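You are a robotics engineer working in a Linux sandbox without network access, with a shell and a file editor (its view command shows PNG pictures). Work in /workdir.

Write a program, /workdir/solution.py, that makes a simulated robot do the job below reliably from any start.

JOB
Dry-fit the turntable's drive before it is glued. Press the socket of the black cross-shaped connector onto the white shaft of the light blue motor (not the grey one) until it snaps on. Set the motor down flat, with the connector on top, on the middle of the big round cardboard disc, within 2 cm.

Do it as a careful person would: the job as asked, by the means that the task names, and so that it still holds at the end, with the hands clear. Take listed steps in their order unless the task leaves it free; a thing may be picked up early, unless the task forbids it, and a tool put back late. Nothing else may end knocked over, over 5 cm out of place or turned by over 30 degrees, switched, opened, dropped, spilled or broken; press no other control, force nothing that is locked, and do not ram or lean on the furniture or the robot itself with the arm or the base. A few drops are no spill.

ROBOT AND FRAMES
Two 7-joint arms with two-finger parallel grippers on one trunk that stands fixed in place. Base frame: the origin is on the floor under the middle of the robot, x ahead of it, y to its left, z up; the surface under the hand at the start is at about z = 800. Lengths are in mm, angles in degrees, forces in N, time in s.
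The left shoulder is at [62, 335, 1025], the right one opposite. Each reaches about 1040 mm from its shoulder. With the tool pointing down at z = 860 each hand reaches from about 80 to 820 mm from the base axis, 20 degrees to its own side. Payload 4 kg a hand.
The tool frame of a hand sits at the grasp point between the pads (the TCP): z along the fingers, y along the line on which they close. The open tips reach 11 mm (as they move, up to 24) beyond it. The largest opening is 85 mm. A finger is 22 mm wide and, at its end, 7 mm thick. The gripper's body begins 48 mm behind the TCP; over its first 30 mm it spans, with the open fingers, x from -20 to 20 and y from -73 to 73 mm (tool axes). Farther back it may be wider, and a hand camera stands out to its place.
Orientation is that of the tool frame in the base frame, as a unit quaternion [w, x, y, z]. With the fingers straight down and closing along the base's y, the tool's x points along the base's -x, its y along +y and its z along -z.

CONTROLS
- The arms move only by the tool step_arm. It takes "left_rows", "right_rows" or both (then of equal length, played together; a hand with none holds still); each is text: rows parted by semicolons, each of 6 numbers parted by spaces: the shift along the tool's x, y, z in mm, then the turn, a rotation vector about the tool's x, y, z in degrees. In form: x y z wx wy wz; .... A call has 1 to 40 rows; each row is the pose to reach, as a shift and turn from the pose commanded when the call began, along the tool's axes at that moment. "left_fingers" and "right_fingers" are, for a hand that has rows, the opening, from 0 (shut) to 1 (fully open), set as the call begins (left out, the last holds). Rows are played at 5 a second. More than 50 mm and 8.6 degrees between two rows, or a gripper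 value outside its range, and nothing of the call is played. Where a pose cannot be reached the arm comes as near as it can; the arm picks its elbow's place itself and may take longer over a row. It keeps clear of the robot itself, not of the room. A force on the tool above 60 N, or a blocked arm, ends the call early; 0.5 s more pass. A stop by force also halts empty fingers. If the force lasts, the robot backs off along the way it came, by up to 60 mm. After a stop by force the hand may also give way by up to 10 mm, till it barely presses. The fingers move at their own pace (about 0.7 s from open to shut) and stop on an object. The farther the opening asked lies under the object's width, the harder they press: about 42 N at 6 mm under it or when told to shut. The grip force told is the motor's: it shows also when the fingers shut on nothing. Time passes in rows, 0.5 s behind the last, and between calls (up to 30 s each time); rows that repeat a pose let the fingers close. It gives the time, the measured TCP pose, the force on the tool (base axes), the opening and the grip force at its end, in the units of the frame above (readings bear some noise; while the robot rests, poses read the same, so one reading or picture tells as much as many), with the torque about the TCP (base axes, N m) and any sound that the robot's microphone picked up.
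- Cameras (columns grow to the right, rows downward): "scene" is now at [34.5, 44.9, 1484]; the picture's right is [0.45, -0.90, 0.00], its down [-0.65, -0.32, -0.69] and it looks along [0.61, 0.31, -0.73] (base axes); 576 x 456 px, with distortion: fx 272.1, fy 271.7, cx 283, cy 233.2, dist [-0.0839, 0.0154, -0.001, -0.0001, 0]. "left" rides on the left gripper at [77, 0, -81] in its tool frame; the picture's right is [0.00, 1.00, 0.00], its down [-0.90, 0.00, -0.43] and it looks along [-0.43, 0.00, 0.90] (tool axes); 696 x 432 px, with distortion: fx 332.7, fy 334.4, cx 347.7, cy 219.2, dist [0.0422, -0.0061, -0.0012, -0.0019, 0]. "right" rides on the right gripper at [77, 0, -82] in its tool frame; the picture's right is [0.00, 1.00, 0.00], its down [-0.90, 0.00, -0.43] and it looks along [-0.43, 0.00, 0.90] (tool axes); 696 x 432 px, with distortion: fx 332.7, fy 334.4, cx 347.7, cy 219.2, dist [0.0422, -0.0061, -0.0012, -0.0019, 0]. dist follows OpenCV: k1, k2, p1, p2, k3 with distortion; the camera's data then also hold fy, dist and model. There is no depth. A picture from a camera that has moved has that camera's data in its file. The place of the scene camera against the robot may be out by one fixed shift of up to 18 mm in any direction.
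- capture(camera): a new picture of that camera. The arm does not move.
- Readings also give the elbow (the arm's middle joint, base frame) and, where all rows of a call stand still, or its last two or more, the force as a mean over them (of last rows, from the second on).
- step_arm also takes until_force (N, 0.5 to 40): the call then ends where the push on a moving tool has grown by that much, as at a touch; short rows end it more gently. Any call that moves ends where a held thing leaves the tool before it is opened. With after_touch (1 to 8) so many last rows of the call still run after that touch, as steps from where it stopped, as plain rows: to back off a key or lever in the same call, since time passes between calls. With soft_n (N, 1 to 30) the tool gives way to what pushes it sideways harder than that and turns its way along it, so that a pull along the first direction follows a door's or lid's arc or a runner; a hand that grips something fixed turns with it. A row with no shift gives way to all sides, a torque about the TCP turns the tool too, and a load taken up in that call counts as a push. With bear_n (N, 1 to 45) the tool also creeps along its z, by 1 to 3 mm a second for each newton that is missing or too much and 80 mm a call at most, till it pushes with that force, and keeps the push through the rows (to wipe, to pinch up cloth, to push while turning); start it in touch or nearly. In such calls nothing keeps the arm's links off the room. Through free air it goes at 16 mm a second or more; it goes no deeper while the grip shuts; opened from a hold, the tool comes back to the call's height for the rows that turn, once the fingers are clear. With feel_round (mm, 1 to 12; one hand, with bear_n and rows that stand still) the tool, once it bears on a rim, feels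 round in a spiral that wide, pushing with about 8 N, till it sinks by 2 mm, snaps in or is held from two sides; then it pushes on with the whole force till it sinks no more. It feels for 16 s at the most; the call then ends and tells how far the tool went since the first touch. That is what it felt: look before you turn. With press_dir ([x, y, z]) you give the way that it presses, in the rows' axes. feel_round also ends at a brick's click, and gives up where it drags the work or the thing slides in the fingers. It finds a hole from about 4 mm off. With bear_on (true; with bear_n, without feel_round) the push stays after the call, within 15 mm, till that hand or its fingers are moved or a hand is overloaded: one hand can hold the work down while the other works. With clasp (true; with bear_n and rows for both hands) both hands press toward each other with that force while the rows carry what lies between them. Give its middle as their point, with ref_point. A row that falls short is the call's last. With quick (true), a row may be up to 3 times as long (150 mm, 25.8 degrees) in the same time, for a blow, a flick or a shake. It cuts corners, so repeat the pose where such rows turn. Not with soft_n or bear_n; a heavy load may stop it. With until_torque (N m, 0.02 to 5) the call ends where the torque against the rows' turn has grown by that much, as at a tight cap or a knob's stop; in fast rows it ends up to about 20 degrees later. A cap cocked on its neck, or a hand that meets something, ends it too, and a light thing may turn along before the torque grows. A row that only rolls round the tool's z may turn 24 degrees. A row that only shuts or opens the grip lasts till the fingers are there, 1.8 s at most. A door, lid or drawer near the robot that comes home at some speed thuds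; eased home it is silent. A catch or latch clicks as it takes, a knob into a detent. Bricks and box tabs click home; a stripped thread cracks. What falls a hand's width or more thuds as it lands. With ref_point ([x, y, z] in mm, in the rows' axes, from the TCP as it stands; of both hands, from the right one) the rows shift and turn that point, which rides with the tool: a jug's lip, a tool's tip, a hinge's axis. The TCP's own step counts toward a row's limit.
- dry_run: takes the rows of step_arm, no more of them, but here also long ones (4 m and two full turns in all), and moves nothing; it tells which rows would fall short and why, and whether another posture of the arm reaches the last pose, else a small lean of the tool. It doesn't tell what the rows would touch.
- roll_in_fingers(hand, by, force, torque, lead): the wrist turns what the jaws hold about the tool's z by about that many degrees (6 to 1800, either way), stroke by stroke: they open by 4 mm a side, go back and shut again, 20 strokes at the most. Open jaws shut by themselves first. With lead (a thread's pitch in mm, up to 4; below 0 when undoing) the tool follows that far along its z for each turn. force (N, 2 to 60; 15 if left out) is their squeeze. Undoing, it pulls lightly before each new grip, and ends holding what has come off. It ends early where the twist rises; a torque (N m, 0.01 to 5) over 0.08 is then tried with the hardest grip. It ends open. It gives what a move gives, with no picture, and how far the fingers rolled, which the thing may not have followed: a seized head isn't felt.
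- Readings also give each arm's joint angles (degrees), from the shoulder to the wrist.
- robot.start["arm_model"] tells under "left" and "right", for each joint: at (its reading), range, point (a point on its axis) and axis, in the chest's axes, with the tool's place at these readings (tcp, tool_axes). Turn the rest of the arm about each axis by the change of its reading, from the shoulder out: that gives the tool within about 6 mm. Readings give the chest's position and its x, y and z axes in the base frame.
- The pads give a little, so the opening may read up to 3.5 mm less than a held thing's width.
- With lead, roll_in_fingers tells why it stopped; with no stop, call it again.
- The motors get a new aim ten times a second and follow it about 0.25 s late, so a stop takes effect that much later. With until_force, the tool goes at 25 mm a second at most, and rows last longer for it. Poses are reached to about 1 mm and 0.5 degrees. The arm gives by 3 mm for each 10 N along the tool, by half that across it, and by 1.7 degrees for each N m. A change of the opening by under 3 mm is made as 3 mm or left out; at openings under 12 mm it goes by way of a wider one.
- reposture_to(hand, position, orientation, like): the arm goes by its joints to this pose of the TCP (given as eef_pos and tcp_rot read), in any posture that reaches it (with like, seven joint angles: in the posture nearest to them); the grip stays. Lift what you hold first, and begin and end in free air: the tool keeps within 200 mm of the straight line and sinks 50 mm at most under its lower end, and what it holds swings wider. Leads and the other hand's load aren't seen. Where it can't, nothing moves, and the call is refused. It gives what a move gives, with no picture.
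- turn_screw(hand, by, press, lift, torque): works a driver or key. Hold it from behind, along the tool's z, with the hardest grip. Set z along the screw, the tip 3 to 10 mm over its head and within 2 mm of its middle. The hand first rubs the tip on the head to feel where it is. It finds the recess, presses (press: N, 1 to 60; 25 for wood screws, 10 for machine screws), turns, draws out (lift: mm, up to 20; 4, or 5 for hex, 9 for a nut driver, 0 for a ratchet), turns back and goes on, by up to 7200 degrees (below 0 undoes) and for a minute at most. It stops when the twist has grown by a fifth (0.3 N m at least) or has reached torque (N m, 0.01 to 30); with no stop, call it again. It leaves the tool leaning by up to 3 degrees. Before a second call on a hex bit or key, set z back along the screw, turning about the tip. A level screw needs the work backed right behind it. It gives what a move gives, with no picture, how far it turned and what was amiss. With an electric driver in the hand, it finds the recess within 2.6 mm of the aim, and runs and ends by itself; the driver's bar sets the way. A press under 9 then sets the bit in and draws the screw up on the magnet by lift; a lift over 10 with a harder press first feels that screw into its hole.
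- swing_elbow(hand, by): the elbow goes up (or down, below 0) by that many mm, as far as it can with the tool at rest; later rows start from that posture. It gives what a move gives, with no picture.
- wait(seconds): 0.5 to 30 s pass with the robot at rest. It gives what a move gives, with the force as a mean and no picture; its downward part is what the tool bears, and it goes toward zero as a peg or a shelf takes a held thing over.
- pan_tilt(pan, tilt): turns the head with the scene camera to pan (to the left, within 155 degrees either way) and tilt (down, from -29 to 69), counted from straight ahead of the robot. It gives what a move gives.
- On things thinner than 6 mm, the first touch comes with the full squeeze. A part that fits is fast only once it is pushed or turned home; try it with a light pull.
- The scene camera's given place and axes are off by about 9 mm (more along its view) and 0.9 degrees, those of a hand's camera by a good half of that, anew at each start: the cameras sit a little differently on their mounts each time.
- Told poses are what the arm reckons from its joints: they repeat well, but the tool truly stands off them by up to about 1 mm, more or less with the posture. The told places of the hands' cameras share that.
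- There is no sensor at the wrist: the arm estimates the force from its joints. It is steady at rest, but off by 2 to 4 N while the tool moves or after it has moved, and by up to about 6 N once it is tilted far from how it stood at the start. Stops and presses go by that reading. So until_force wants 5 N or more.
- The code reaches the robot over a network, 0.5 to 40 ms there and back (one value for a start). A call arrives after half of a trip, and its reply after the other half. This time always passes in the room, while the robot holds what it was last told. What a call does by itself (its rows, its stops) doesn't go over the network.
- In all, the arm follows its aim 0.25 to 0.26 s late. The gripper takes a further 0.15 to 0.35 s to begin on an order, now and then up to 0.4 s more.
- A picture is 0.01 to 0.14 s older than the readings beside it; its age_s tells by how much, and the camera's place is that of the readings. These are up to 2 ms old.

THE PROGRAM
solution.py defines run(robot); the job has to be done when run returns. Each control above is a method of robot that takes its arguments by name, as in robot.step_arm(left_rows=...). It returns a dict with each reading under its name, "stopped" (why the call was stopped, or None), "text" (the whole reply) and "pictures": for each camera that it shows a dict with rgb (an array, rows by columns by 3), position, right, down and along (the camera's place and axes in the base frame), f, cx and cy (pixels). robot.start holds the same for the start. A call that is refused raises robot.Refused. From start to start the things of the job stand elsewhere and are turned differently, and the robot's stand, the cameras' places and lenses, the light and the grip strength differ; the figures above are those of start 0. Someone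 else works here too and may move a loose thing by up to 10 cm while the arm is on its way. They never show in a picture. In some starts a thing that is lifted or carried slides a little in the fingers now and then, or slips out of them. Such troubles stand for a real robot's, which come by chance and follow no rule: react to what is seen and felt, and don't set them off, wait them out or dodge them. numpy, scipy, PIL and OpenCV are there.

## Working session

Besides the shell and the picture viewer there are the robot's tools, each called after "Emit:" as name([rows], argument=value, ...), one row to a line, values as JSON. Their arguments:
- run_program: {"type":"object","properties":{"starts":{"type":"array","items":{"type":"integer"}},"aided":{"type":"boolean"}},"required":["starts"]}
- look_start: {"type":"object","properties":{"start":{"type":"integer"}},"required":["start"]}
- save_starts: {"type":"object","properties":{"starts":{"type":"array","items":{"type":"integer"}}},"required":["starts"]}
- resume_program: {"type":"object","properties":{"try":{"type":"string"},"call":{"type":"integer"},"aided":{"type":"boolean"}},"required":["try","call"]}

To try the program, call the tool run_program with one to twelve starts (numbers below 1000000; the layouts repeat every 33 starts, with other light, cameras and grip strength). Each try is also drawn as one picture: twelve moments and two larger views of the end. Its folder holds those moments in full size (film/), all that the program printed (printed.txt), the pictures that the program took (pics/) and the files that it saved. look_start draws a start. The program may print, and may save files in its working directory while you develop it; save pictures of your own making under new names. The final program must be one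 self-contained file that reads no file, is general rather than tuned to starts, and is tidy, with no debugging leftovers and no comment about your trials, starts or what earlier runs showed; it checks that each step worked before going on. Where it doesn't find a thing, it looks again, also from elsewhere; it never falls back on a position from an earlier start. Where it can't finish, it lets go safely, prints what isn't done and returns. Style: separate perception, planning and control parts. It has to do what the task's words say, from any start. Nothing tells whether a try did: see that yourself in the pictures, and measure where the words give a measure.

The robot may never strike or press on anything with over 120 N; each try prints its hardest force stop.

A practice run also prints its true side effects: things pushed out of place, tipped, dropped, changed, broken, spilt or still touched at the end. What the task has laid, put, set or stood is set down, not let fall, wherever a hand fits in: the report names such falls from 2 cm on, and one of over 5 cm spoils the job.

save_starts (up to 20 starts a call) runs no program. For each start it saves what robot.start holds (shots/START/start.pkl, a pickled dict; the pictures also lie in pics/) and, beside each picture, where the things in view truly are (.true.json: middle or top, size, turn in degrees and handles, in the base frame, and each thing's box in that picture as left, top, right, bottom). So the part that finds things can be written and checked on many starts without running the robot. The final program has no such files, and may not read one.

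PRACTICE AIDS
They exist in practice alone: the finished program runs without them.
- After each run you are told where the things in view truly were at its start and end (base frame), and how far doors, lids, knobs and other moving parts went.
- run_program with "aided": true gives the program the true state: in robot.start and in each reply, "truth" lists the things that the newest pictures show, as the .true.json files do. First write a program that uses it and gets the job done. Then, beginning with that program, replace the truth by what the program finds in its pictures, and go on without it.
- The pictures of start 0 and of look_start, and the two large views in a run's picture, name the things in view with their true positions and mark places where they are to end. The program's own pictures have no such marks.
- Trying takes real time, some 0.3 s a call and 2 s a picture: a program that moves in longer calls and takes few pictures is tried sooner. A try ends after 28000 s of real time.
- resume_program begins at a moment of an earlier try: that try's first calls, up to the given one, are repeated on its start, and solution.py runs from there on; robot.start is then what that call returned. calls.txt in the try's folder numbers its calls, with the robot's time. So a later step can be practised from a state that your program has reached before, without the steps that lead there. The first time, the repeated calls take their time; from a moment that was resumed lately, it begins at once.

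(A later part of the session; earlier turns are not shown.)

View /workdir/v/m.png

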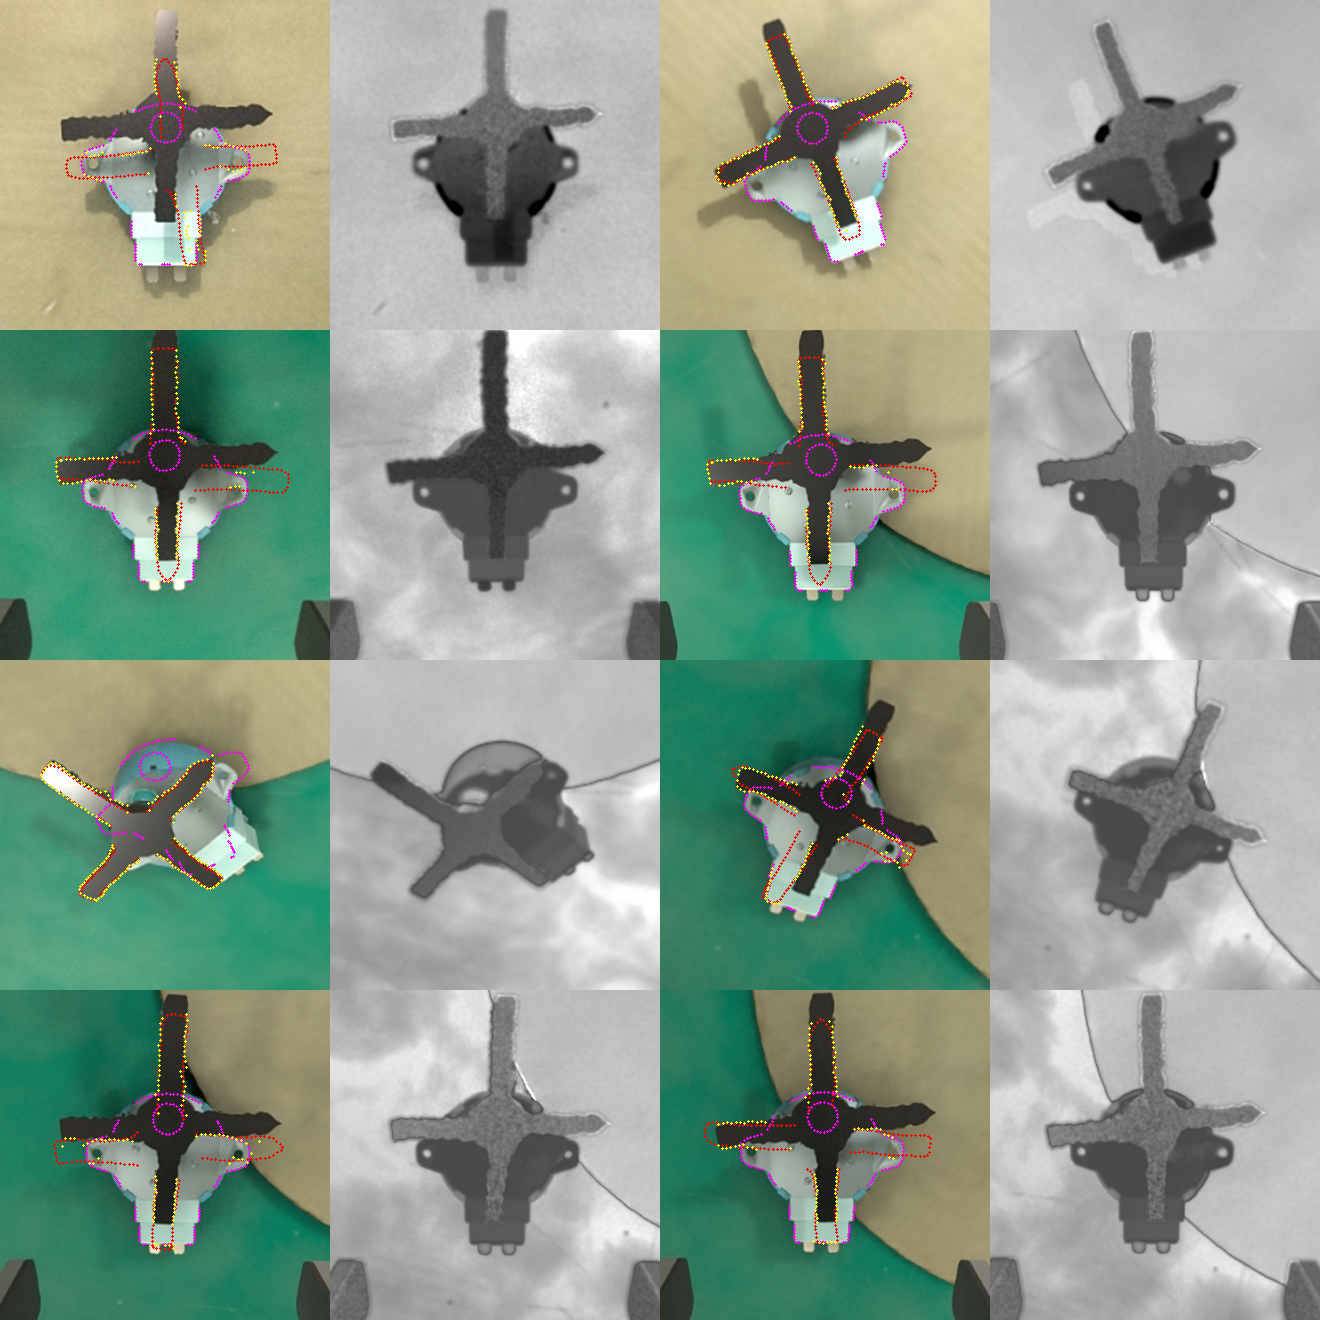

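```bash
cd /workdir && wc -l src/* && cat src/a_geometry.py src/b_models.py
```

```text
   88 src/a_geometry.py
  106 src/b_models.py
  351 src/c_perception.py
  151 src/d_planning.py
  208 src/e_control.py
  262 src/f_job.py
 1166 total
"""Press the cross connector onto the blue motor and set the motor on the disc.

Parts: geometry, models, perception, planning, control and the job itself.
Lengths are in mm, angles in degrees and forces in N, in the base frame.
"""
from contextlib import suppress
from copy import copy
from dataclasses import dataclass
from itertools import product

import cv2
import numpy as np
from scipy.optimize import least_squares
from scipy.spatial.transform import Rotation

# =============================================================================
# Geometry
# =============================================================================

UP = np.array([0.0, 0.0, 1.0])


def wrap(angle):
    return (angle + 180.0) % 360.0 - 180.0


def direction(angle):
    """Level unit vector with the given azimuth."""
    return np.array([np.cos(np.radians(angle)), np.sin(np.radians(angle)), 0.0])


def azimuth(vector):
    return float(np.degrees(np.arctan2(vector[1], vector[0])))


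def turn(vector):
    return Rotation.from_rotvec(vector, degrees=True).as_matrix()


def at_height(point, z):
    return np.array([point[0], point[1], z], float)


def level_distance(a, b):
    return float(np.hypot(a[0] - b[0], a[1] - b[1]))


def arc(radius, start, end, centre=(0.0, 0.0)):
    angles = np.radians(np.linspace(start, end, int(abs(end - start) / 10) + 2))
    return np.c_[np.cos(angles), np.sin(angles)] * radius + centre


def box(xs, ys, zs):
    return np.array([(x, y, z) for x in xs for y in ys for z in zs], float)


@dataclass
class Pose:
    """A rigid frame: the columns of `axes` are its axes."""
    origin: np.ndarray
    axes: np.ndarray

    @staticmethod
    def level(origin, yaw):
        return Pose(np.array(origin, float), turn(UP * yaw))

    def __call__(self, points):
        return np.asarray(points, float) @ self.axes.T + self.origin

    def __matmul__(self, other):
        return Pose(self(other.origin), self.axes @ other.axes)

    def inverse(self):
        return Pose(-self.origin @ self.axes, self.axes.T)

    def nudged(self, change):
        """Shifted by change[:3] and turned on the spot by change[3:]."""
        return Pose(self.origin + change[:3], turn(change[3:6]) @ self.axes)

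    @property
    def yaw(self):
        return azimuth(self.axes[:, 0])

    @property
    def tilt(self):
        return float(np.degrees(np.arccos(np.clip(self.axes[2, 2], -1, 1))))


# =============================================================================
# Models of the parts and of the gripper
# =============================================================================
# A part's frame lies in its foot, with z up. The flats of the D-shaped shaft
# and of the socket both face +x, so the two fit when their yaws are equal.

TABLE_Z = 800.0
DISC_RADIUS = 165.0
DISC_TOP = TABLE_Z + 4.0

MOTOR_RADIUS = 24.8
MOTOR_HEIGHT = 20.0
TERMINAL_WIDTH = 27.2
SHAFT_TOP = np.array([-14.0, 0.0, 36.0])
SEAT = np.array([-14.0, 0.0, 26.0])
CROSS_HEIGHT = 13.4
CROSS_RADIUS = 41.0
HUB_RADIUS = 8.0
FINGER_WIDTH = 22.0


@dataclass(eq=False)
class Shape:
    """The top face of a part, and edge points with normals that leave it."""
    name: str
    outline: np.ndarray
    points: np.ndarray
    normals: np.ndarray
    walls: np.ndarray

    @staticmethod
    def build(name, top, outline, edges):
        """Edges are (counter-clockwise path, height, depth of the wall under it)."""
        points, normals, walls = [], [], []
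        for path, z, wall in edges:
            path = np.array(path, float)
            run = np.r_[0, np.cumsum(np.linalg.norm(np.diff(path, axis=0), axis=1))]
            marks = np.linspace(0, run[-1], int(run[-1] / 1.5) + 2)
            ends = np.c_[np.interp(marks, run, path[:, 0]), np.interp(marks, run, path[:, 1])]
            for a, b in zip(ends, ends[1:]):
                points.append(at_height((a + b) / 2, z))
                normals.append(direction(azimuth(b - a) - 90))
                walls.append(wall)
        outline = np.array([at_height(corner, top) for corner in outline])
        return Shape(name, outline, np.array(points), np.array(normals), np.array(walls))

    @property
    def top(self):
        return self.outline[0, 2]


def motor_shape():
    def mirrored(path):
        return np.array(path, float)[::-1] * (1, -1)

    ear = [(7.2, 24.0), (5.6, 30.0), (4.3, 32.2), (2.5, 33.1),
           (-2.5, 33.1), (-4.3, 32.2), (-5.6, 30.0), (-7.2, 24.0)]
    block = [(39.5, 11.8), (29.5, 11.8), (29.5, 13.6)]
    half = np.vstack([block, arc(24, 35, 72), ear, arc(24, 108, 180)])
    edges = [(ear, MOTOR_HEIGHT, 0.8),
             (arc(23.7, 54, 69), MOTOR_HEIGHT, 0),
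             (arc(23.7, 111, 126), MOTOR_HEIGHT, 0),
             (arc(23.7, 148, 180), MOTOR_HEIGHT, 0),
             ([(39.5, 0.0), (39.5, 2.0)], 19.0, 15),
             ([(39.5, 9.0), (39.5, 11.0)], 19.0, 15),
             ([(38.5, 11.8), (31.0, 11.8)], 19.0, 15),
             ([(29.0, 13.6), (22.0, 13.6)], MOTOR_HEIGHT, 18),
             (arc(6.0, 180, 0, SEAT[:2]), MOTOR_HEIGHT + 0.4, 0)]
    edges += [(mirrored(path), z, wall) for path, z, wall in edges]
    return Shape.build("motor", MOTOR_HEIGHT, np.vstack([half, mirrored(half)]), edges)


def cross_shape():
    arms = [
        [(8.9, -3.6), (14.8, -2.9), (19.8, -3.6), (36.1, -3.5),
         (36, 3.5), (24.8, 3.4), (19.8, 4.1), (9.6, 4.8)],
        [(2.5, 11.4), (2.9, 20.7), (2.3, 26.7), (1, 35), (-2.4, 38.7),
         (-5.5, 34.2), (-5.9, 31.7), (-4.9, 23.7), (-5.4, 15.7), (-5.4, 8.9)],
        [(-9.2, 4.9), (-20.2, 4.2), (-30.2, 4), (-37.2, 4.6), (-40.8, 3.7),
         (-40.8, -2), (-37.2, -3.2), (-23.2, -3.8), (-10.7, -3.5)],
        [(-5.8, -9.7), (-3.4, -11), (-1.5, -20.3), (-1.6, -31.3), (-0.5, -37.7),
         (7, -37), (5.6, -28.3), (5.6, -19.3), (6, -8.8)]]
    edges = [(arm, CROSS_HEIGHT, 1.3) for arm in arms]
    return Shape.build("connector", CROSS_HEIGHT, np.vstack(arms), edges)


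MOTOR = motor_shape()
CROSS = cross_shape()


def tip_length(opening):
    """How far the fingertips reach beyond the TCP at this opening."""
    return float(np.interp(opening, [0, 30, 50, 70, 85], [24.0, 23.5, 21.5, 17.0, 11.0]))


def finger_boxes(opening):
    """Boxes in the tool frame that enclose the fingers, with a margin."""
    tip, inner = tip_length(opening), opening / 2
    boxes = []
    for side in (-1, 1):
        boxes.append(box((-13, 13), (side * (inner - 2), side * (inner + 10)), (tip - 40, tip + 2)))
        boxes.append(box((-10, 10), (side * inner, side * (inner + 18)), (tip - 45, tip - 5)))
        boxes.append(box((-18, 18), (side * (inner - 2), side * 75), (-60, tip - 38)))
    return boxes
```

```bash
cd /workdir && cat src/c_perception.py
```

```text
# =============================================================================
# Perception
# =============================================================================

LOOSE = np.array([15, 15, 8, 1.5, 1.5, 15.0])
RESTING = np.array([15, 15, 0.7, 0.5, 0.5, 15.0])
FLAT = np.array([15, 15, 0.05, 0.05, 0.05, 15.0])
ON_SHAFT = np.array([15, 15, 4, 2, 2, 15.0])
IN_FINGERS = np.array([3, 3, 3, 5, 5, 5.0])
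MOUNT_SPREAD = np.array([4, 4, 6, 0.5, 0.5, 0.5])


def sample(image, pixels, outside=0.0):
    pixels = np.clip(pixels, -1e4, 1e4).astype(np.float32)
    return cv2.remap(image, pixels[..., 0], pixels[..., 1], cv2.INTER_LINEAR,
                     borderValue=(outside,) * 3)


def plane_grid(centre, half, step):
    """Points of a level square; rows run along y and columns along x."""
    marks = np.arange(-round(half / step), round(half / step) + 1) * step
    x, y = np.meshgrid(marks, marks)
    return np.dstack([x, y, np.zeros_like(x)]) + centre


def is_card(colours):
    red, green, blue = np.moveaxis(colours, -1, 0)
    return (red > 0.76 * green) & (red > 1.05 * blue) & (green > 1.08 * blue)


def is_bench(colours):
    return colours[..., 0] < 0.72 * colours[..., 1]


class View:
    """A picture with its camera; `mount` corrects the camera's told pose."""

    def __init__(self, picture, mount=np.zeros(6)):
        self.rgb = np.asarray(picture["rgb"], np.float32)
        axes = np.stack([picture["right"], picture["down"], picture["along"]], axis=1)
        self.told = Pose(np.array(picture["position"], float), axes)
        self.focal = np.array([picture["f"], picture.get("fy", picture["f"])])
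        self.middle = np.array([picture["cx"], picture["cy"]])
        self.distortion = np.array(picture.get("dist", np.zeros(5)), float)
        self.clear = np.ones(self.rgb.shape[:2], np.float32)
        self.remount(mount)

    def remount(self, mount):
        self.camera = self.told @ Pose(mount[:3], turn(mount[3:]))

    def project(self, points):
        local = (np.asarray(points, float) - self.camera.origin) @ self.camera.axes
        depth = np.maximum(local[..., 2], 1.0)
        x, y = np.clip(local[..., 0] / depth, -2, 2), np.clip(local[..., 1] / depth, -2, 2)
        k1, k2, p1, p2, k3 = self.distortion
        r2 = np.minimum(x * x + y * y, 3.0)
        gain = 1 + r2 * (k1 + r2 * (k2 + r2 * k3))
        u = x * gain + 2 * p1 * x * y + p2 * (r2 + 2 * x * x)
        v = y * gain + 2 * p2 * x * y + p1 * (r2 + 2 * y * y)
        return np.stack([u, v], axis=-1) * self.focal + self.middle

    def pixels_per_mm(self, point):
        return self.focal[0] / np.linalg.norm(point - self.camera.origin)

    def hide(self, corners, margin=0):
        """Mark what lies behind a convex body as not to be seen."""
        hull = cv2.convexHull(np.round(self.project(corners)).astype(np.int32))
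        cv2.fillConvexPoly(self.clear, hull, 0.0)
        cv2.polylines(self.clear, [hull], True, 0.0, 2 * margin + 1)

    def without_cross(self, cross):
        """A copy in which what lies behind the connector is not to be seen."""
        view = copy(self)
        view.clear = self.clear.copy()
        for corner, following in zip(CROSS.outline, np.roll(CROSS.outline, 1, axis=0)):
            view.hide(cross([corner, following, UP * CROSS_HEIGHT]), 1)
        view.hide(cross([HUB_RADIUS * direction(a) + z * UP
                         for a in range(0, 360, 30) for z in (-5, CROSS_HEIGHT)]), 1)
        return view

    def sees(self, points):
        pixels = self.project(points)
        seen = sample(self.clear, pixels if pixels.ndim == 3 else pixels[None]) > 0.99
        return seen.reshape(pixels.shape[:-1])

    def colours(self, points):
        """The colours at those of the points that are in sight."""
        points = points.reshape(-1, 3)
        return sample(self.rgb, self.project(points)[None])[0][self.sees(points)]

    def tint(self, centre, half):
        """Per pixel: 1 for the colours of the surfaces round `centre`, 0 for any grey."""
        colours = self.colours(plane_grid(centre, half, half / 20))
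        smooth = cv2.GaussianBlur(self.rgb, (0, 0), 0.7)
        excess = np.full(self.clear.shape, -1e3)
        for kind in (is_bench(colours), is_card(colours)):
            if kind.sum() > 0.1 * len(kind):
                hue = np.median(colours[kind] / (colours[kind].mean(axis=1, keepdims=True) + 1), axis=0)
                hue -= hue.mean()
                excess = np.maximum(excess, smooth @ hue / max(hue @ hue, 1e-3))
        return (excess / (smooth.mean(axis=2) + 3)).astype(np.float32)


@dataclass
class Sighting:
    """A shape fitted in one view, with the edge points that were matched.

    `rider` is the pose of the connector if that was seen on a motor's shaft.
    """
    pose: Pose
    quality: float
    seen: float
    view: View
    points: np.ndarray
    pixels: np.ndarray
    normals: np.ndarray
    rider: Pose = None

    def misfit(self, pose):
        return np.sum((self.view.project(pose(self.points)) - self.pixels) * self.normals, axis=1)


def nearest_edges(view, tint, pixels, normals, span, dark):
    """How far along each normal grey turns to colour or, for a `dark` part, dark to light."""
    def rise(values):
        return np.maximum(np.roll(values, -3, axis=1) - np.roll(values, 3, axis=1), 0)

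    offsets = np.arange(-np.ceil(span) - 3, np.ceil(span) + 3.1, 0.5)
    lines = pixels[:, None] + offsets[:, None] * normals[:, None]
    colour, light = sample(tint, lines), sample(view.rgb, lines).mean(axis=2)
    colouring = rise(np.clip(colour, 0.0, 0.75))
    lightening = rise(0.5 * np.log(light + 15)) * dark
    strength = colouring + lightening
    best = np.argmax(strength * np.where(abs(offsets) <= span, 1 - 0.5 * (offsets / span) ** 2, 0), 1)

    rows = np.arange(len(pixels))
    by_light = lightening[rows, best] > colouring[rows, best]
    signal = np.where(by_light[:, None], light, (colour - 0.3) * light)
    near = np.clip(best[:, None] + np.arange(-4, 5), 0, len(offsets) - 1)
    slope = np.maximum(np.gradient(signal, axis=1)[rows[:, None], near], 1e-3) ** 2
    return np.sum(slope * offsets[near], axis=1) / slope.sum(axis=1), strength[rows, best] > 0.12


def match_edges(view, tint, shape, pose, reach):
    """Find the picture's edge within `reach` mm of each visible edge point."""
    facing = np.sum((pose.inverse()(view.camera.origin) - shape.points) * shape.normals, axis=1) > 0
    points = shape.points - np.outer(shape.walls * facing, UP)
    usable = ~(facing & (shape.walls > 3))
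    visible = usable & view.sees(pose(points))
    for side in (-1.5, 1.5):
        visible &= view.sees(pose(points + side * shape.normals))
    points, outward = points[visible], shape.normals[visible]
    if len(points) < 12:
        return Sighting(pose, 0.0, 0.0, view, points[:0], np.zeros((0, 2)), np.zeros((0, 2)))

    pixels = view.project(pose(points))
    along = view.project(pose(points + np.cross(UP, outward))) - pixels
    normals = along[:, ::-1] * (1, -1) / (np.linalg.norm(along, axis=1, keepdims=True) + 1e-9)
    out = view.project(pose(points + outward)) - pixels
    normals *= np.sign(np.sum(normals * out, axis=1, keepdims=True))

    scale = view.pixels_per_mm(pose.origin)
    shift, found = nearest_edges(view, tint, pixels, normals, max(reach * scale, 2.0), shape is CROSS)
    quality = np.mean(found & (abs(shift) < max(1.0, 0.45 * scale)))
    pixels = pixels + shift[:, None] * normals
    return Sighting(pose, float(quality), visible.sum() / usable.sum(), view,
                    points[found], pixels[found], normals[found])


def softened(misfit, scale):
    """Residuals whose squares grow only slowly for outliers."""
    return np.sign(misfit) * scale * np.sqrt(np.log1p((misfit / scale) ** 2))


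def fit_shape(view, tint, shape, guess, spread, reaches=(5.0, 3.0, 1.5, 1.0)):
    """Draw a shape onto the picture's edges; `spread` is the guess's uncertainty."""
    change = np.zeros(6)
    for reach in reaches:
        match = match_edges(view, tint, shape, guess.nudged(change), reach)
        if len(match.points) < 12:
            break
        change = least_squares(
            lambda c: np.r_[softened(match.misfit(guess.nudged(c)), 0.7 * reach), c / spread],
            change, max_nfev=12).x
    return match_edges(view, tint, shape, guess.nudged(change), 1.0)


def propose(view, tint, shape, centre, half, count):
    """The likeliest level poses of a shape that stands within `half` of `centre`."""
    step, margin = 2.0, 54
    grid = plane_grid(centre + UP * shape.top, half + margin, step)
    grey = np.clip((0.7 - sample(tint, view.project(grid))) / 0.45, 0, 1)
    grey = np.where(view.sees(grid), grey, 0.35).astype(np.float32)
    pad = round(margin / step)
    best = np.full(np.array(grey.shape) - 2 * pad, -1.0, np.float32)
    yaws = np.zeros_like(best)
    for yaw in range(0, 90, 6) if shape is CROSS else range(0, 360, 10):
        face = np.zeros((2 * pad + 1,) * 2, np.float32)
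        corners = Pose.level((0, 0, 0), yaw)(shape.outline)[:, :2] / step + pad
        cv2.fillPoly(face, [np.round(corners * 16).astype(np.int32)], 1.0, shift=4)
        rim = cv2.dilate(face, cv2.getStructuringElement(cv2.MORPH_ELLIPSE, (11, 11))) - face
        score = cv2.matchTemplate(grey, face / face.sum() - rim / rim.sum(), cv2.TM_CCORR)
        yaws[score > best] = yaw
        best = np.maximum(best, score)
    proposals = []
    for _ in range(count):
        _, score, _, (column, row) = cv2.minMaxLoc(best)
        if score < 0.25:
            break
        place = at_height(grid[row + pad, column + pad], centre[2])
        proposals.append((score, Pose.level(place, yaws[row, column])))
        cv2.circle(best, (column, row), round(35 / step), -1.0, -1)
    return proposals


def best_fit(view, tint, shape, guess, spread, turns):
    fits = [fit_shape(view, tint, shape, guess @ Pose.level((0, 0, 0), yaw), spread) for yaw in turns]
    return max(fits, key=lambda fit: fit.quality)


def fit_motor(view, tint, guess, spread):
    """Fit a motor, whether or not the connector is on its shaft."""
    rider = find_shape(view, CROSS, guess.origin + UP * SEAT[2], 26, ON_SHAFT)
    if rider is None:
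        return best_fit(view, tint, MOTOR, guess, spread, (0, -12, 12, 180))
    guess = Pose.level(at_height(rider.pose(-SEAT), guess.origin[2]), rider.pose.yaw)
    motor = best_fit(view.without_cross(rider.pose), tint, MOTOR, guess, spread, (0, -12, 12))
    motor.rider = rider.pose
    return motor


def find_shape(view, shape, centre, half, spread):
    """The best fit of a shape that stands within `half` of `centre`, or None."""
    for _, guess in propose(view, view.tint(centre, max(half, 90)), shape, centre, half, 3):
        tint = view.tint(guess.origin, 70)
        if shape is MOTOR:
            fit = fit_motor(view, tint, guess, spread)
        else:
            fit = best_fit(view, tint, shape, guess, spread, (0, 90, 180, 270))
        if fit.quality > 0.62 and fit.seen > (0.25 if fit.rider else 0.6):
            return fit
    return None


def fit_held(view, shape, expected):
    """Fit a part that hangs in the fingers."""
    return fit_shape(view, view.tint(at_height(expected.origin, TABLE_Z), 90), shape, expected, IN_FINGERS)


def has_sagged(view, shape, expected, usual_quality):
    """Whether a held part hangs clearly lower than expected, or no longer matches at all."""
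    sighting = fit_held(view, shape, expected)
    drop = np.max(expected(shape.outline)[:, 2] - sighting.pose(shape.outline)[:, 2])
    return drop > 8 or sighting.quality < 0.5 * usual_quality


def resting_pose(sighting):
    """The part's pose, set level on the bench or on a sheet of cardboard that lies under it."""
    place = sighting.pose.origin
    colours = sighting.view.colours(np.array([place + 50 * direction(a) for a in range(0, 360, 5)]))
    on_card = is_card(colours).sum() > is_bench(colours).sum()
    return Pose.level(at_height(place, DISC_TOP if on_card else TABLE_Z), sighting.pose.yaw)


def solve_mount(sightings):
    """The camera's mounting error, from views of one part at rest.

    Returns it with the part's pose and the worst view's median misfit in pixels.
    """
    def misfits(values):
        for sighting in sightings:
            sighting.view.remount(values[:6])
        return [sighting.misfit(guess.nudged(values[6:])) for sighting in sightings]

    guess = resting_pose(sightings[-1])
    spread = np.r_[MOUNT_SPREAD, RESTING]
    values = np.zeros(12)
    for scale in (10.0, 0.7):
        values = least_squares(
            lambda v: np.r_[softened(np.concatenate(misfits(v)), scale), 3 * v / spread], values).x
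    worst = max(np.median(abs(misfit)) for misfit in misfits(values))
    return values[:6], guess.nudged(values[6:]), worst


def blueness(view, motor):
    """How much bluer a motor's casing is than its bare metal lid (0: grey)."""
    toward = azimuth(motor.inverse()(view.camera.origin))
    sides = [a for a in range(0, 360, 5)
             if abs(wrap(a - toward)) < 70 and abs(wrap(a)) > 42 and abs(abs(wrap(a)) - 90) > 22]
    wall = [MOTOR_RADIUS * direction(a) + z * UP for a in sides for z in (9, 12, 15, 18)]
    tabs = [23.7 * direction(a + b) + MOTOR_HEIGHT * UP
            for a in (45, 135, 225, 315) for b in range(-4, 5)]
    casing = view.colours(motor(wall + tabs))
    lid = view.colours(motor(plane_grid(np.array([4, 0, MOTOR_HEIGHT]), 10, 2)))
    if not len(casing) or not len(lid):
        return 0.0
    red, green, blue = (np.log(casing + 5) - np.log(np.median(lid, axis=0) + 5)).T
    return float(np.percentile(np.minimum(blue - red, 3 * (blue - green)), 75))


def spot_candidates(view, shape, centre, half):
    """Places in a distant view that look like the part, the best first."""
    tint = view.tint(centre, 300)
    if shape is CROSS:
        # From afar the thin arms lose their colour, but they stay dark.
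        light = view.rgb.max(axis=2)
        around = cv2.medianBlur(light.astype(np.uint8), 31) + np.float32(1)
        tint = tint * np.clip(light / around, 0, 1.5) ** 2 + np.maximum(light / around - 1, 0)
    rated = propose(view, tint, shape, centre, half, 8)
    if shape is MOTOR:
        rated = [(score + np.clip(blueness(view, pose), 0, 0.15) - 0.25, pose) for score, pose in rated]
    rated.sort(key=lambda entry: -entry[0])
    return [pose.origin for rating, pose in rated if rating > 0.4]


def find_discs(view, centre, half):
    """The middles of the tops of all big round pieces of cardboard."""
    step = 2.0
    grid = plane_grid(at_height(centre, DISC_TOP), half + DISC_RADIUS + 20, step)
    colours = cv2.blur(sample(view.rgb, view.project(grid)), (3, 3))
    seen = cv2.erode(view.sees(grid).astype(np.uint8), np.ones((5, 5))) > 0
    bench = cv2.dilate((seen & is_bench(colours)).astype(np.uint8), np.ones((9, 9))) > 0
    card = (seen & is_card(colours)).astype(np.uint8)
    card = cv2.morphologyEx(card, cv2.MORPH_OPEN, np.ones((3, 3)))
    contours, _ = cv2.findContours(card, cv2.RETR_LIST, cv2.CHAIN_APPROX_NONE)
    middles = []
    for contour in sorted(contours, key=cv2.contourArea, reverse=True)[:4]:
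        columns, rows = contour[:, 0].T
        rim = grid[rows, columns, :2][bench[rows, columns]]
        if len(rim) < 100 or cv2.contourArea(contour) * step ** 2 < DISC_RADIUS ** 2:
            continue
        circle = np.r_[grid[rows, columns, :2].mean(axis=0), DISC_RADIUS]
        for scale in (30.0, 8.0, 3.0):
            circle = least_squares(
                lambda c: np.r_[softened(np.linalg.norm(rim - c[:2], axis=1) - c[2], scale),
                                3 * (c[2] - DISC_RADIUS)], circle).x
        spokes = rim - circle[:2]
        on_circle = spokes[abs(np.linalg.norm(spokes, axis=1) - circle[2]) < 6]
        covered = len({azimuth(spoke) // 10 for spoke in on_circle}) / 36
        if covered > 0.5 and abs(circle[2] - DISC_RADIUS) < 12:
            middles.append(at_height(circle, DISC_TOP))
    return middles


def clutter(view, centre, half):
    """Points of the bench's plane where something other than bare bench is seen."""
    grid = plane_grid(centre, half, 10.0)
    taken = ~is_bench(sample(cv2.blur(view.rgb, (3, 3)), view.project(grid)))
    return grid[cv2.morphologyEx(taken.astype(np.uint8), cv2.MORPH_OPEN, np.ones((2, 2))) > 0]
```

```bash
cd /workdir && cat src/d_planning.py src/e_control.py
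```

```text
# =============================================================================
# Planning
# =============================================================================

SHOULDERS = {"left": np.array([62.0, 335.0, 1025.0]), "right": np.array([62.0, -335.0, 1025.0])}
WRIST = np.array([0.0, 0.0, -310.0])
WRIST_REACH = (290.0, 716.0)
EASY_STRETCH = 660.0
TRUNK_ROOM = 240.0
FINGERS_DOWN = np.diag([1.0, -1.0, -1.0])
CAMERA_PLACE = np.array([77.0, 0.0, -82.0])
CAMERA_ALONG = np.array([-0.43, 0.0, 0.90])

CROSS_GRIP_HEIGHT = 26.0
HOVER = 46.0
WANTED_ROOM = 115.0
LEAST_ROOM = 55.0


def tool_pose(point, heading, lean=0.0):
    """Fingers down, the camera toward `heading`; the tips swing that way by `lean`."""
    return Pose(np.array(point, float), turn(UP * heading) @ turn([0, -lean, 0]) @ FINGERS_DOWN)


def heading_of(tool):
    return azimuth(tool.axes[:, 1]) + 90.0


def outward(side, point):
    """The azimuth of a point from the shoulder: the middle of the wrist's range."""
    return azimuth(point - SHOULDERS[side])


def twist_of(side, tool):
    return wrap(heading_of(tool) - outward(side, tool.origin))


def raised(pose, by):
    return Pose(pose.origin + UP * by, pose.axes)


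def stretch_of(side, tool):
    return float(np.linalg.norm(tool(WRIST) - SHOULDERS[side]))


def reachable(side, *tools):
    return all(WRIST_REACH[0] < stretch_of(side, tool) < WRIST_REACH[1]
               and np.linalg.norm(tool(WRIST)[:2]) > TRUNK_ROOM
               and abs(twist_of(side, tool)) < np.interp(180 - tool.tilt, [10, 30], [150, 60])
               for tool in tools)


def park_pose(side):
    point = np.array([400.0, np.copysign(500.0, SHOULDERS[side][1]), 1050.0])
    return tool_pose(point, outward(side, point))


def viewing_pose(side, target, distance, twist=0.0):
    """The most upright pose whose camera looks at `target`, or None."""
    for lean in range(0, 61, 10):
        axes = tool_pose(target, outward(side, target) + twist, lean).axes
        tool = Pose(target - axes @ (CAMERA_PLACE + distance * CAMERA_ALONG), axes)
        tool = raised(tool, max(0.0, TABLE_Z + 75 - tool.origin[2]))
        if reachable(side, tool):
            return tool
    return None


@dataclass
class Plan:
    """A hand, its grip (the tool's pose in the part's frame) and where the part goes."""
    side: str
    grip: Pose
    goal: Pose

    def effort(self, start):
        """How awkward it is to carry the part from `start`; infinite if out of reach."""
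        ends = [start @ self.grip, self.goal @ self.grip]
        if not reachable(self.side, *ends, *(raised(end, HOVER) for end in ends)):
            return np.inf
        first, last = (twist_of(self.side, end) for end in ends)
        strain = max(0.0, *(stretch_of(self.side, end) - EASY_STRETCH for end in ends))
        return (max(abs(first), abs(last)) + 0.3 * abs(last - first)
                + 4 * (180 - self.grip.tilt) + 2 * strain)


def easiest(plans, start):
    best = min(plans, key=lambda plan: plan.effort(start))
    return best if np.isfinite(best.effort(start)) else None


def motor_grip(heading, lean):
    """The pads on the sides of the terminal block, their corners clear of casing and bench."""
    sine, cosine = np.sin(np.radians(lean)), np.cos(np.radians(lean))
    tip, half = tip_length(TERMINAL_WIDTH), FINGER_WIDTH / 2
    return tool_pose((21.5 + tip * sine + half * cosine, 0, 3 + tip * cosine + half * sine), heading, lean)


def plan_press(cross, motor):
    """Bring the socket onto the shaft's top, holding each finger between two arms."""
    return easiest([Plan(side, tool_pose(UP * CROSS_GRIP_HEIGHT, heading), motor @ Pose.level(SHAFT_TOP, 0))
                    for side in SHOULDERS for heading in (47, -43, 137, -133)], cross)


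def sighting_pose(motor, grip):
    """The pose from which the camera sees the motor beside the connector in the fingers."""
    heading = heading_of(motor @ grip)
    return tool_pose(motor([8, 0, CROSS_GRIP_HEIGHT + SHAFT_TOP[2] + 8]) - 40 * direction(heading), heading)


def approach_to_shaft(tool, motor, grip):
    """Poses that carry the connector close over the bench and lift it short of the motor."""
    goal = sighting_pose(motor, grip)
    span = min(level_distance(tool.origin, motor.origin), 2 * CROSS_RADIUS + 25)
    near = motor.origin + span * direction(azimuth(tool.origin - motor.origin))
    return [Pose(at_height(near, z), tool.axes) for z in (tool.origin[2], goal.origin[2])]


def plan_fingertip_press(motor):
    """Shut fingertips on top of the seated connector."""
    point = SEAT + UP * (CROSS_HEIGHT + tip_length(0))
    return easiest([Plan(side, tool_pose(point, heading), motor)
                    for side in SHOULDERS for heading in range(0, 360, 30)], motor)


def plan_delivery(motor, disc):
    """Bring the motor to the disc's middle, which only a leaning hand reaches."""
    return easiest([Plan(side, motor_grip(180, lean), Pose.level(disc, outward(side, disc) + 180 + twist))
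                    for side in SHOULDERS for lean in range(0, 61, 5) for twist in (0, -20, 20)], motor)


def plan_shift(motor, cross, disc, obstacles):
    """Bring the motor to a free spot from which the remaining steps are in reach."""
    rated = []
    for shoulder, span, bearing in product(SHOULDERS.values(), range(450, 661, 30), range(-75, 76, 3)):
        spot = at_height(shoulder + span * direction(bearing), TABLE_Z)
        room = np.min(np.linalg.norm(obstacles - spot, axis=1), initial=WANTED_ROOM)
        if cross:
            way = np.linspace(motor.origin, spot, 12)[2:]
            room = min(room, np.linalg.norm(way - cross.origin, axis=1).min() - CROSS_RADIUS)
        if room > LEAST_ROOM:
            rated.append((level_distance(spot, motor.origin) - 8 * room, spot, bearing))
    for _, spot, bearing in sorted(rated, key=lambda entry: entry[0]):
        goal = Pose.level(spot, bearing + 180)
        grips = [motor_grip(0, 0)] + [motor_grip(180, lean) for lean in (0, 20, 40)]
        plan = easiest([Plan(side, grip, goal) for side in SHOULDERS for grip in grips], motor)
        if plan and (cross is None or plan_press(cross, goal)) and plan_delivery(goal, disc):
            return plan
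    return None


# =============================================================================
# Control
# =============================================================================

FULL_OPENING = 85.0
GRIP_OPENING = 51.0
TOUCH_FORCE = 7.0
CLEAR_Z = TABLE_Z + 85.0
LEAST_HELD_WIDTH = 20.0
PARK_JOINTS = np.array([-26.0, 10.0, 0.0, 95.0, 0.0, 75.0, 0.0])


class Setback(Exception):
    """A step did not work; the job lets go, looks again and retries."""


class Body:
    """The robot, with its latest readings and the sounds it has heard."""

    def __init__(self, robot):
        self.robot = robot
        self.reading = robot.start
        self.sounds = []
        self.hands = {side: Hand(self, side) for side in SHOULDERS}
        self.at_work = set(self.hands)

    def call(self, control, **arguments):
        try:
            self.reading = getattr(self.robot, control)(**arguments)
        except self.robot.Refused as refusal:
            raise Setback(f"{control} was refused: {refusal}") from refusal
        if self.reading.get("heard"):
            self.sounds.append(str(self.reading["heard"]))
        return self.reading

    def heard(self, word):
        return any(word in sound for sound in self.sounds)

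    def picture(self, camera):
        return self.robot.capture(camera=camera)["pictures"][camera]

    def park(self, but=None):
        for side in sorted(self.at_work - {but}):
            self.hands[side].park()
            self.at_work.remove(side)

    def use(self, side):
        """Give one hand the bench to itself."""
        self.park(but=side)
        self.at_work.add(side)
        return self.hands[side]

    def overview(self, pan, tilt):
        self.park()
        self.call("pan_tilt", pan=pan, tilt=tilt)
        self.call("wait", seconds=0.5)
        return View(self.picture("scene"))


class Hand:
    """One arm with its gripper and camera.

    `aim` is the commanded pose, `mount` the camera's measured mounting error
    and `picked_at` the pose in which the hand took what it now holds.
    """

    def __init__(self, body, side):
        self.body = body
        self.side = side
        self.aim = self.pose
        self.mount = None
        self.picked_at = None

    def read(self, name):
        return self.body.reading[f"{self.side}_{name}"]

    @property
    def pose(self):
        w, x, y, z = self.read("tcp_rot")
        return Pose(np.array(self.read("eef_pos"), float), Rotation.from_quat([x, y, z, w]).as_matrix())

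    @property
    def opening(self):
        return float(self.read("opening"))

    @property
    def upward_force(self):
        return float(self.read("force")[2])

    def look(self):
        known = self.mount is not None
        view = View(self.body.picture(self.side), self.mount if known else np.zeros(6))
        for corners in finger_boxes(self.opening):
            view.hide(self.pose(corners), 1 if known else 18)
        return view

    def play(self, poses, opening=None, **options):
        """Play poses as rows; tell whether a touch that was asked for ended them."""
        rows = []
        for pose in poses:
            relative = self.aim.inverse() @ pose
            row = np.r_[relative.origin, Rotation.from_matrix(relative.axes).as_rotvec(degrees=True)]
            rows.append(" ".join(f"{value:.3f}" for value in row))
        arguments = {f"{self.side}_rows": "; ".join(rows), **options}
        if opening is not None:
            arguments[f"{self.side}_fingers"] = opening / FULL_OPENING
        reply = self.body.call("step_arm", **arguments)
        stopped = reply["stopped"]
        self.aim = self.pose if stopped or "out of reach" in reply["text"] else poses[-1]
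        if stopped and "left the tool" in stopped:
            self.picked_at = None
            raise Setback(f"the {self.side} hand lost what it held")
        if stopped and "as much as was asked" not in stopped:
            raise Setback(f"the {self.side} hand was stopped: {stopped}")
        return bool(stopped)

    def path_to(self, goal, step):
        """A straight path that turns the wrist through the middle of its range."""
        roll = self.read("joint angles")[6] * (1 if self.side == "right" else -1)
        first = outward(self.side, self.aim.origin) + roll
        first += wrap(heading_of(self.aim) - first)
        swing = outward(self.side, goal.origin) + twist_of(self.side, goal) - first
        rest = Rotation.from_matrix(self.aim.axes.T @ turn(-UP * swing) @ goal.axes)
        rest = rest.as_rotvec(degrees=True)
        shift = goal.origin - self.aim.origin
        count = int(max(np.linalg.norm(shift) / step, (abs(swing) + np.linalg.norm(rest)) / 8)) + 1
        return [Pose(self.aim.origin + shift * u, turn(UP * swing * u) @ self.aim.axes @ turn(rest * u))
                for u in np.arange(1, count + 1) / count]

    def follow(self, poses, opening=None, **options):
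        return any(self.play(poses[start:start + 40], opening, **options)
                   for start in range(0, len(poses), 40))

    def move(self, goal, opening=None, step=40.0):
        """Move through free air and make sure that the hand arrived with its load."""
        self.follow(self.path_to(goal, step) + [goal], opening)
        if np.linalg.norm(self.pose.origin - goal.origin) > 8:
            raise Setback(f"the {self.side} hand did not arrive")
        if self.picked_at and self.opening < LEAST_HELD_WIDTH:
            raise Setback(f"the {self.side} hand lost what it held")
        slant = Rotation.from_matrix(self.pose.axes @ self.aim.axes.T).as_rotvec(degrees=True)
        self.aim = self.aim.nudged(0.3 * np.r_[self.pose.origin - self.aim.origin, slant])

    def park(self):
        """Go aside, and there bring joints that have strayed back to mid-range."""
        pose = park_pose(self.side)
        self.follow(self.path_to(pose, 40.0), FULL_OPENING)
        if np.max(abs(self.read("joint angles") - PARK_JOINTS)) > 50:
            quaternion = np.roll(Rotation.from_matrix(pose.axes).as_quat(), 1)
            with suppress(Setback):
                self.body.call("reposture_to", hand=self.side, position=pose.origin.tolist(),
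                               orientation=quaternion.tolist(), like=PARK_JOINTS.tolist())
            self.aim = self.pose

    def feel_toward(self, goal):
        """Move slowly until something is touched; tell whether that happened."""
        return self.follow(self.path_to(goal, 4.0), until_force=TOUCH_FORCE)

    def push_down(self, force, floor, step):
        """Go down step by step to a snap, the floor or the force; tell if it was the force."""
        for _ in range(round(70 / step)):
            if self.upward_force > force or self.body.heard("snap") or self.pose.origin[2] < floor:
                break
            self.play([raised(self.aim, -step)])
        return self.upward_force > force

    def ease_off(self):
        """Take the push away without lifting what is under the tool."""
        self.play(self.path_to(raised(self.aim, self.pose.origin[2] - self.aim.origin[2] - 1.0), 6.0))

    def grip(self, pose, widest):
        """Go down to a pose and shut the fingers on something of a likely width."""
        if self.feel_toward(pose):
            if self.pose.origin[2] > pose.origin[2] + 7:
                raise Setback("the fingers met something on the way down")
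            self.move(raised(self.aim, 2))
        self.play([self.aim], 0.0)
        if not LEAST_HELD_WIDTH < self.opening < widest:
            raise Setback(f"the grip is wrong: the fingers are {self.opening:.0f} mm apart")
        self.picked_at = pose

    def set_down(self):
        """Lower the load until it rests on something, and let go."""
        if not self.feel_toward(Pose(at_height(self.aim.origin, TABLE_Z + 10), self.aim.axes)):
            raise Setback("nothing was there to set the load on")
        self.let_go()

    def let_go(self):
        self.picked_at = None
        self.play([self.aim], GRIP_OPENING)
        self.rise()

    def rise(self, height=CLEAR_Z):
        self.move(raised(self.aim, max(0.0, height - self.aim.origin[2])), step=15.0)

    def recover(self):
        """Put a load back where it was taken, open the fingers and get clear."""
        if self.picked_at and self.opening > LEAST_HELD_WIDTH:
            with suppress(Setback):
                above = raised(self.picked_at, HOVER - 2)
                self.rise(above.origin[2])
                self.move(above, step=20.0)
            with suppress(Setback):
                if self.picked_at:
                    self.set_down()
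        self.let_go()
```

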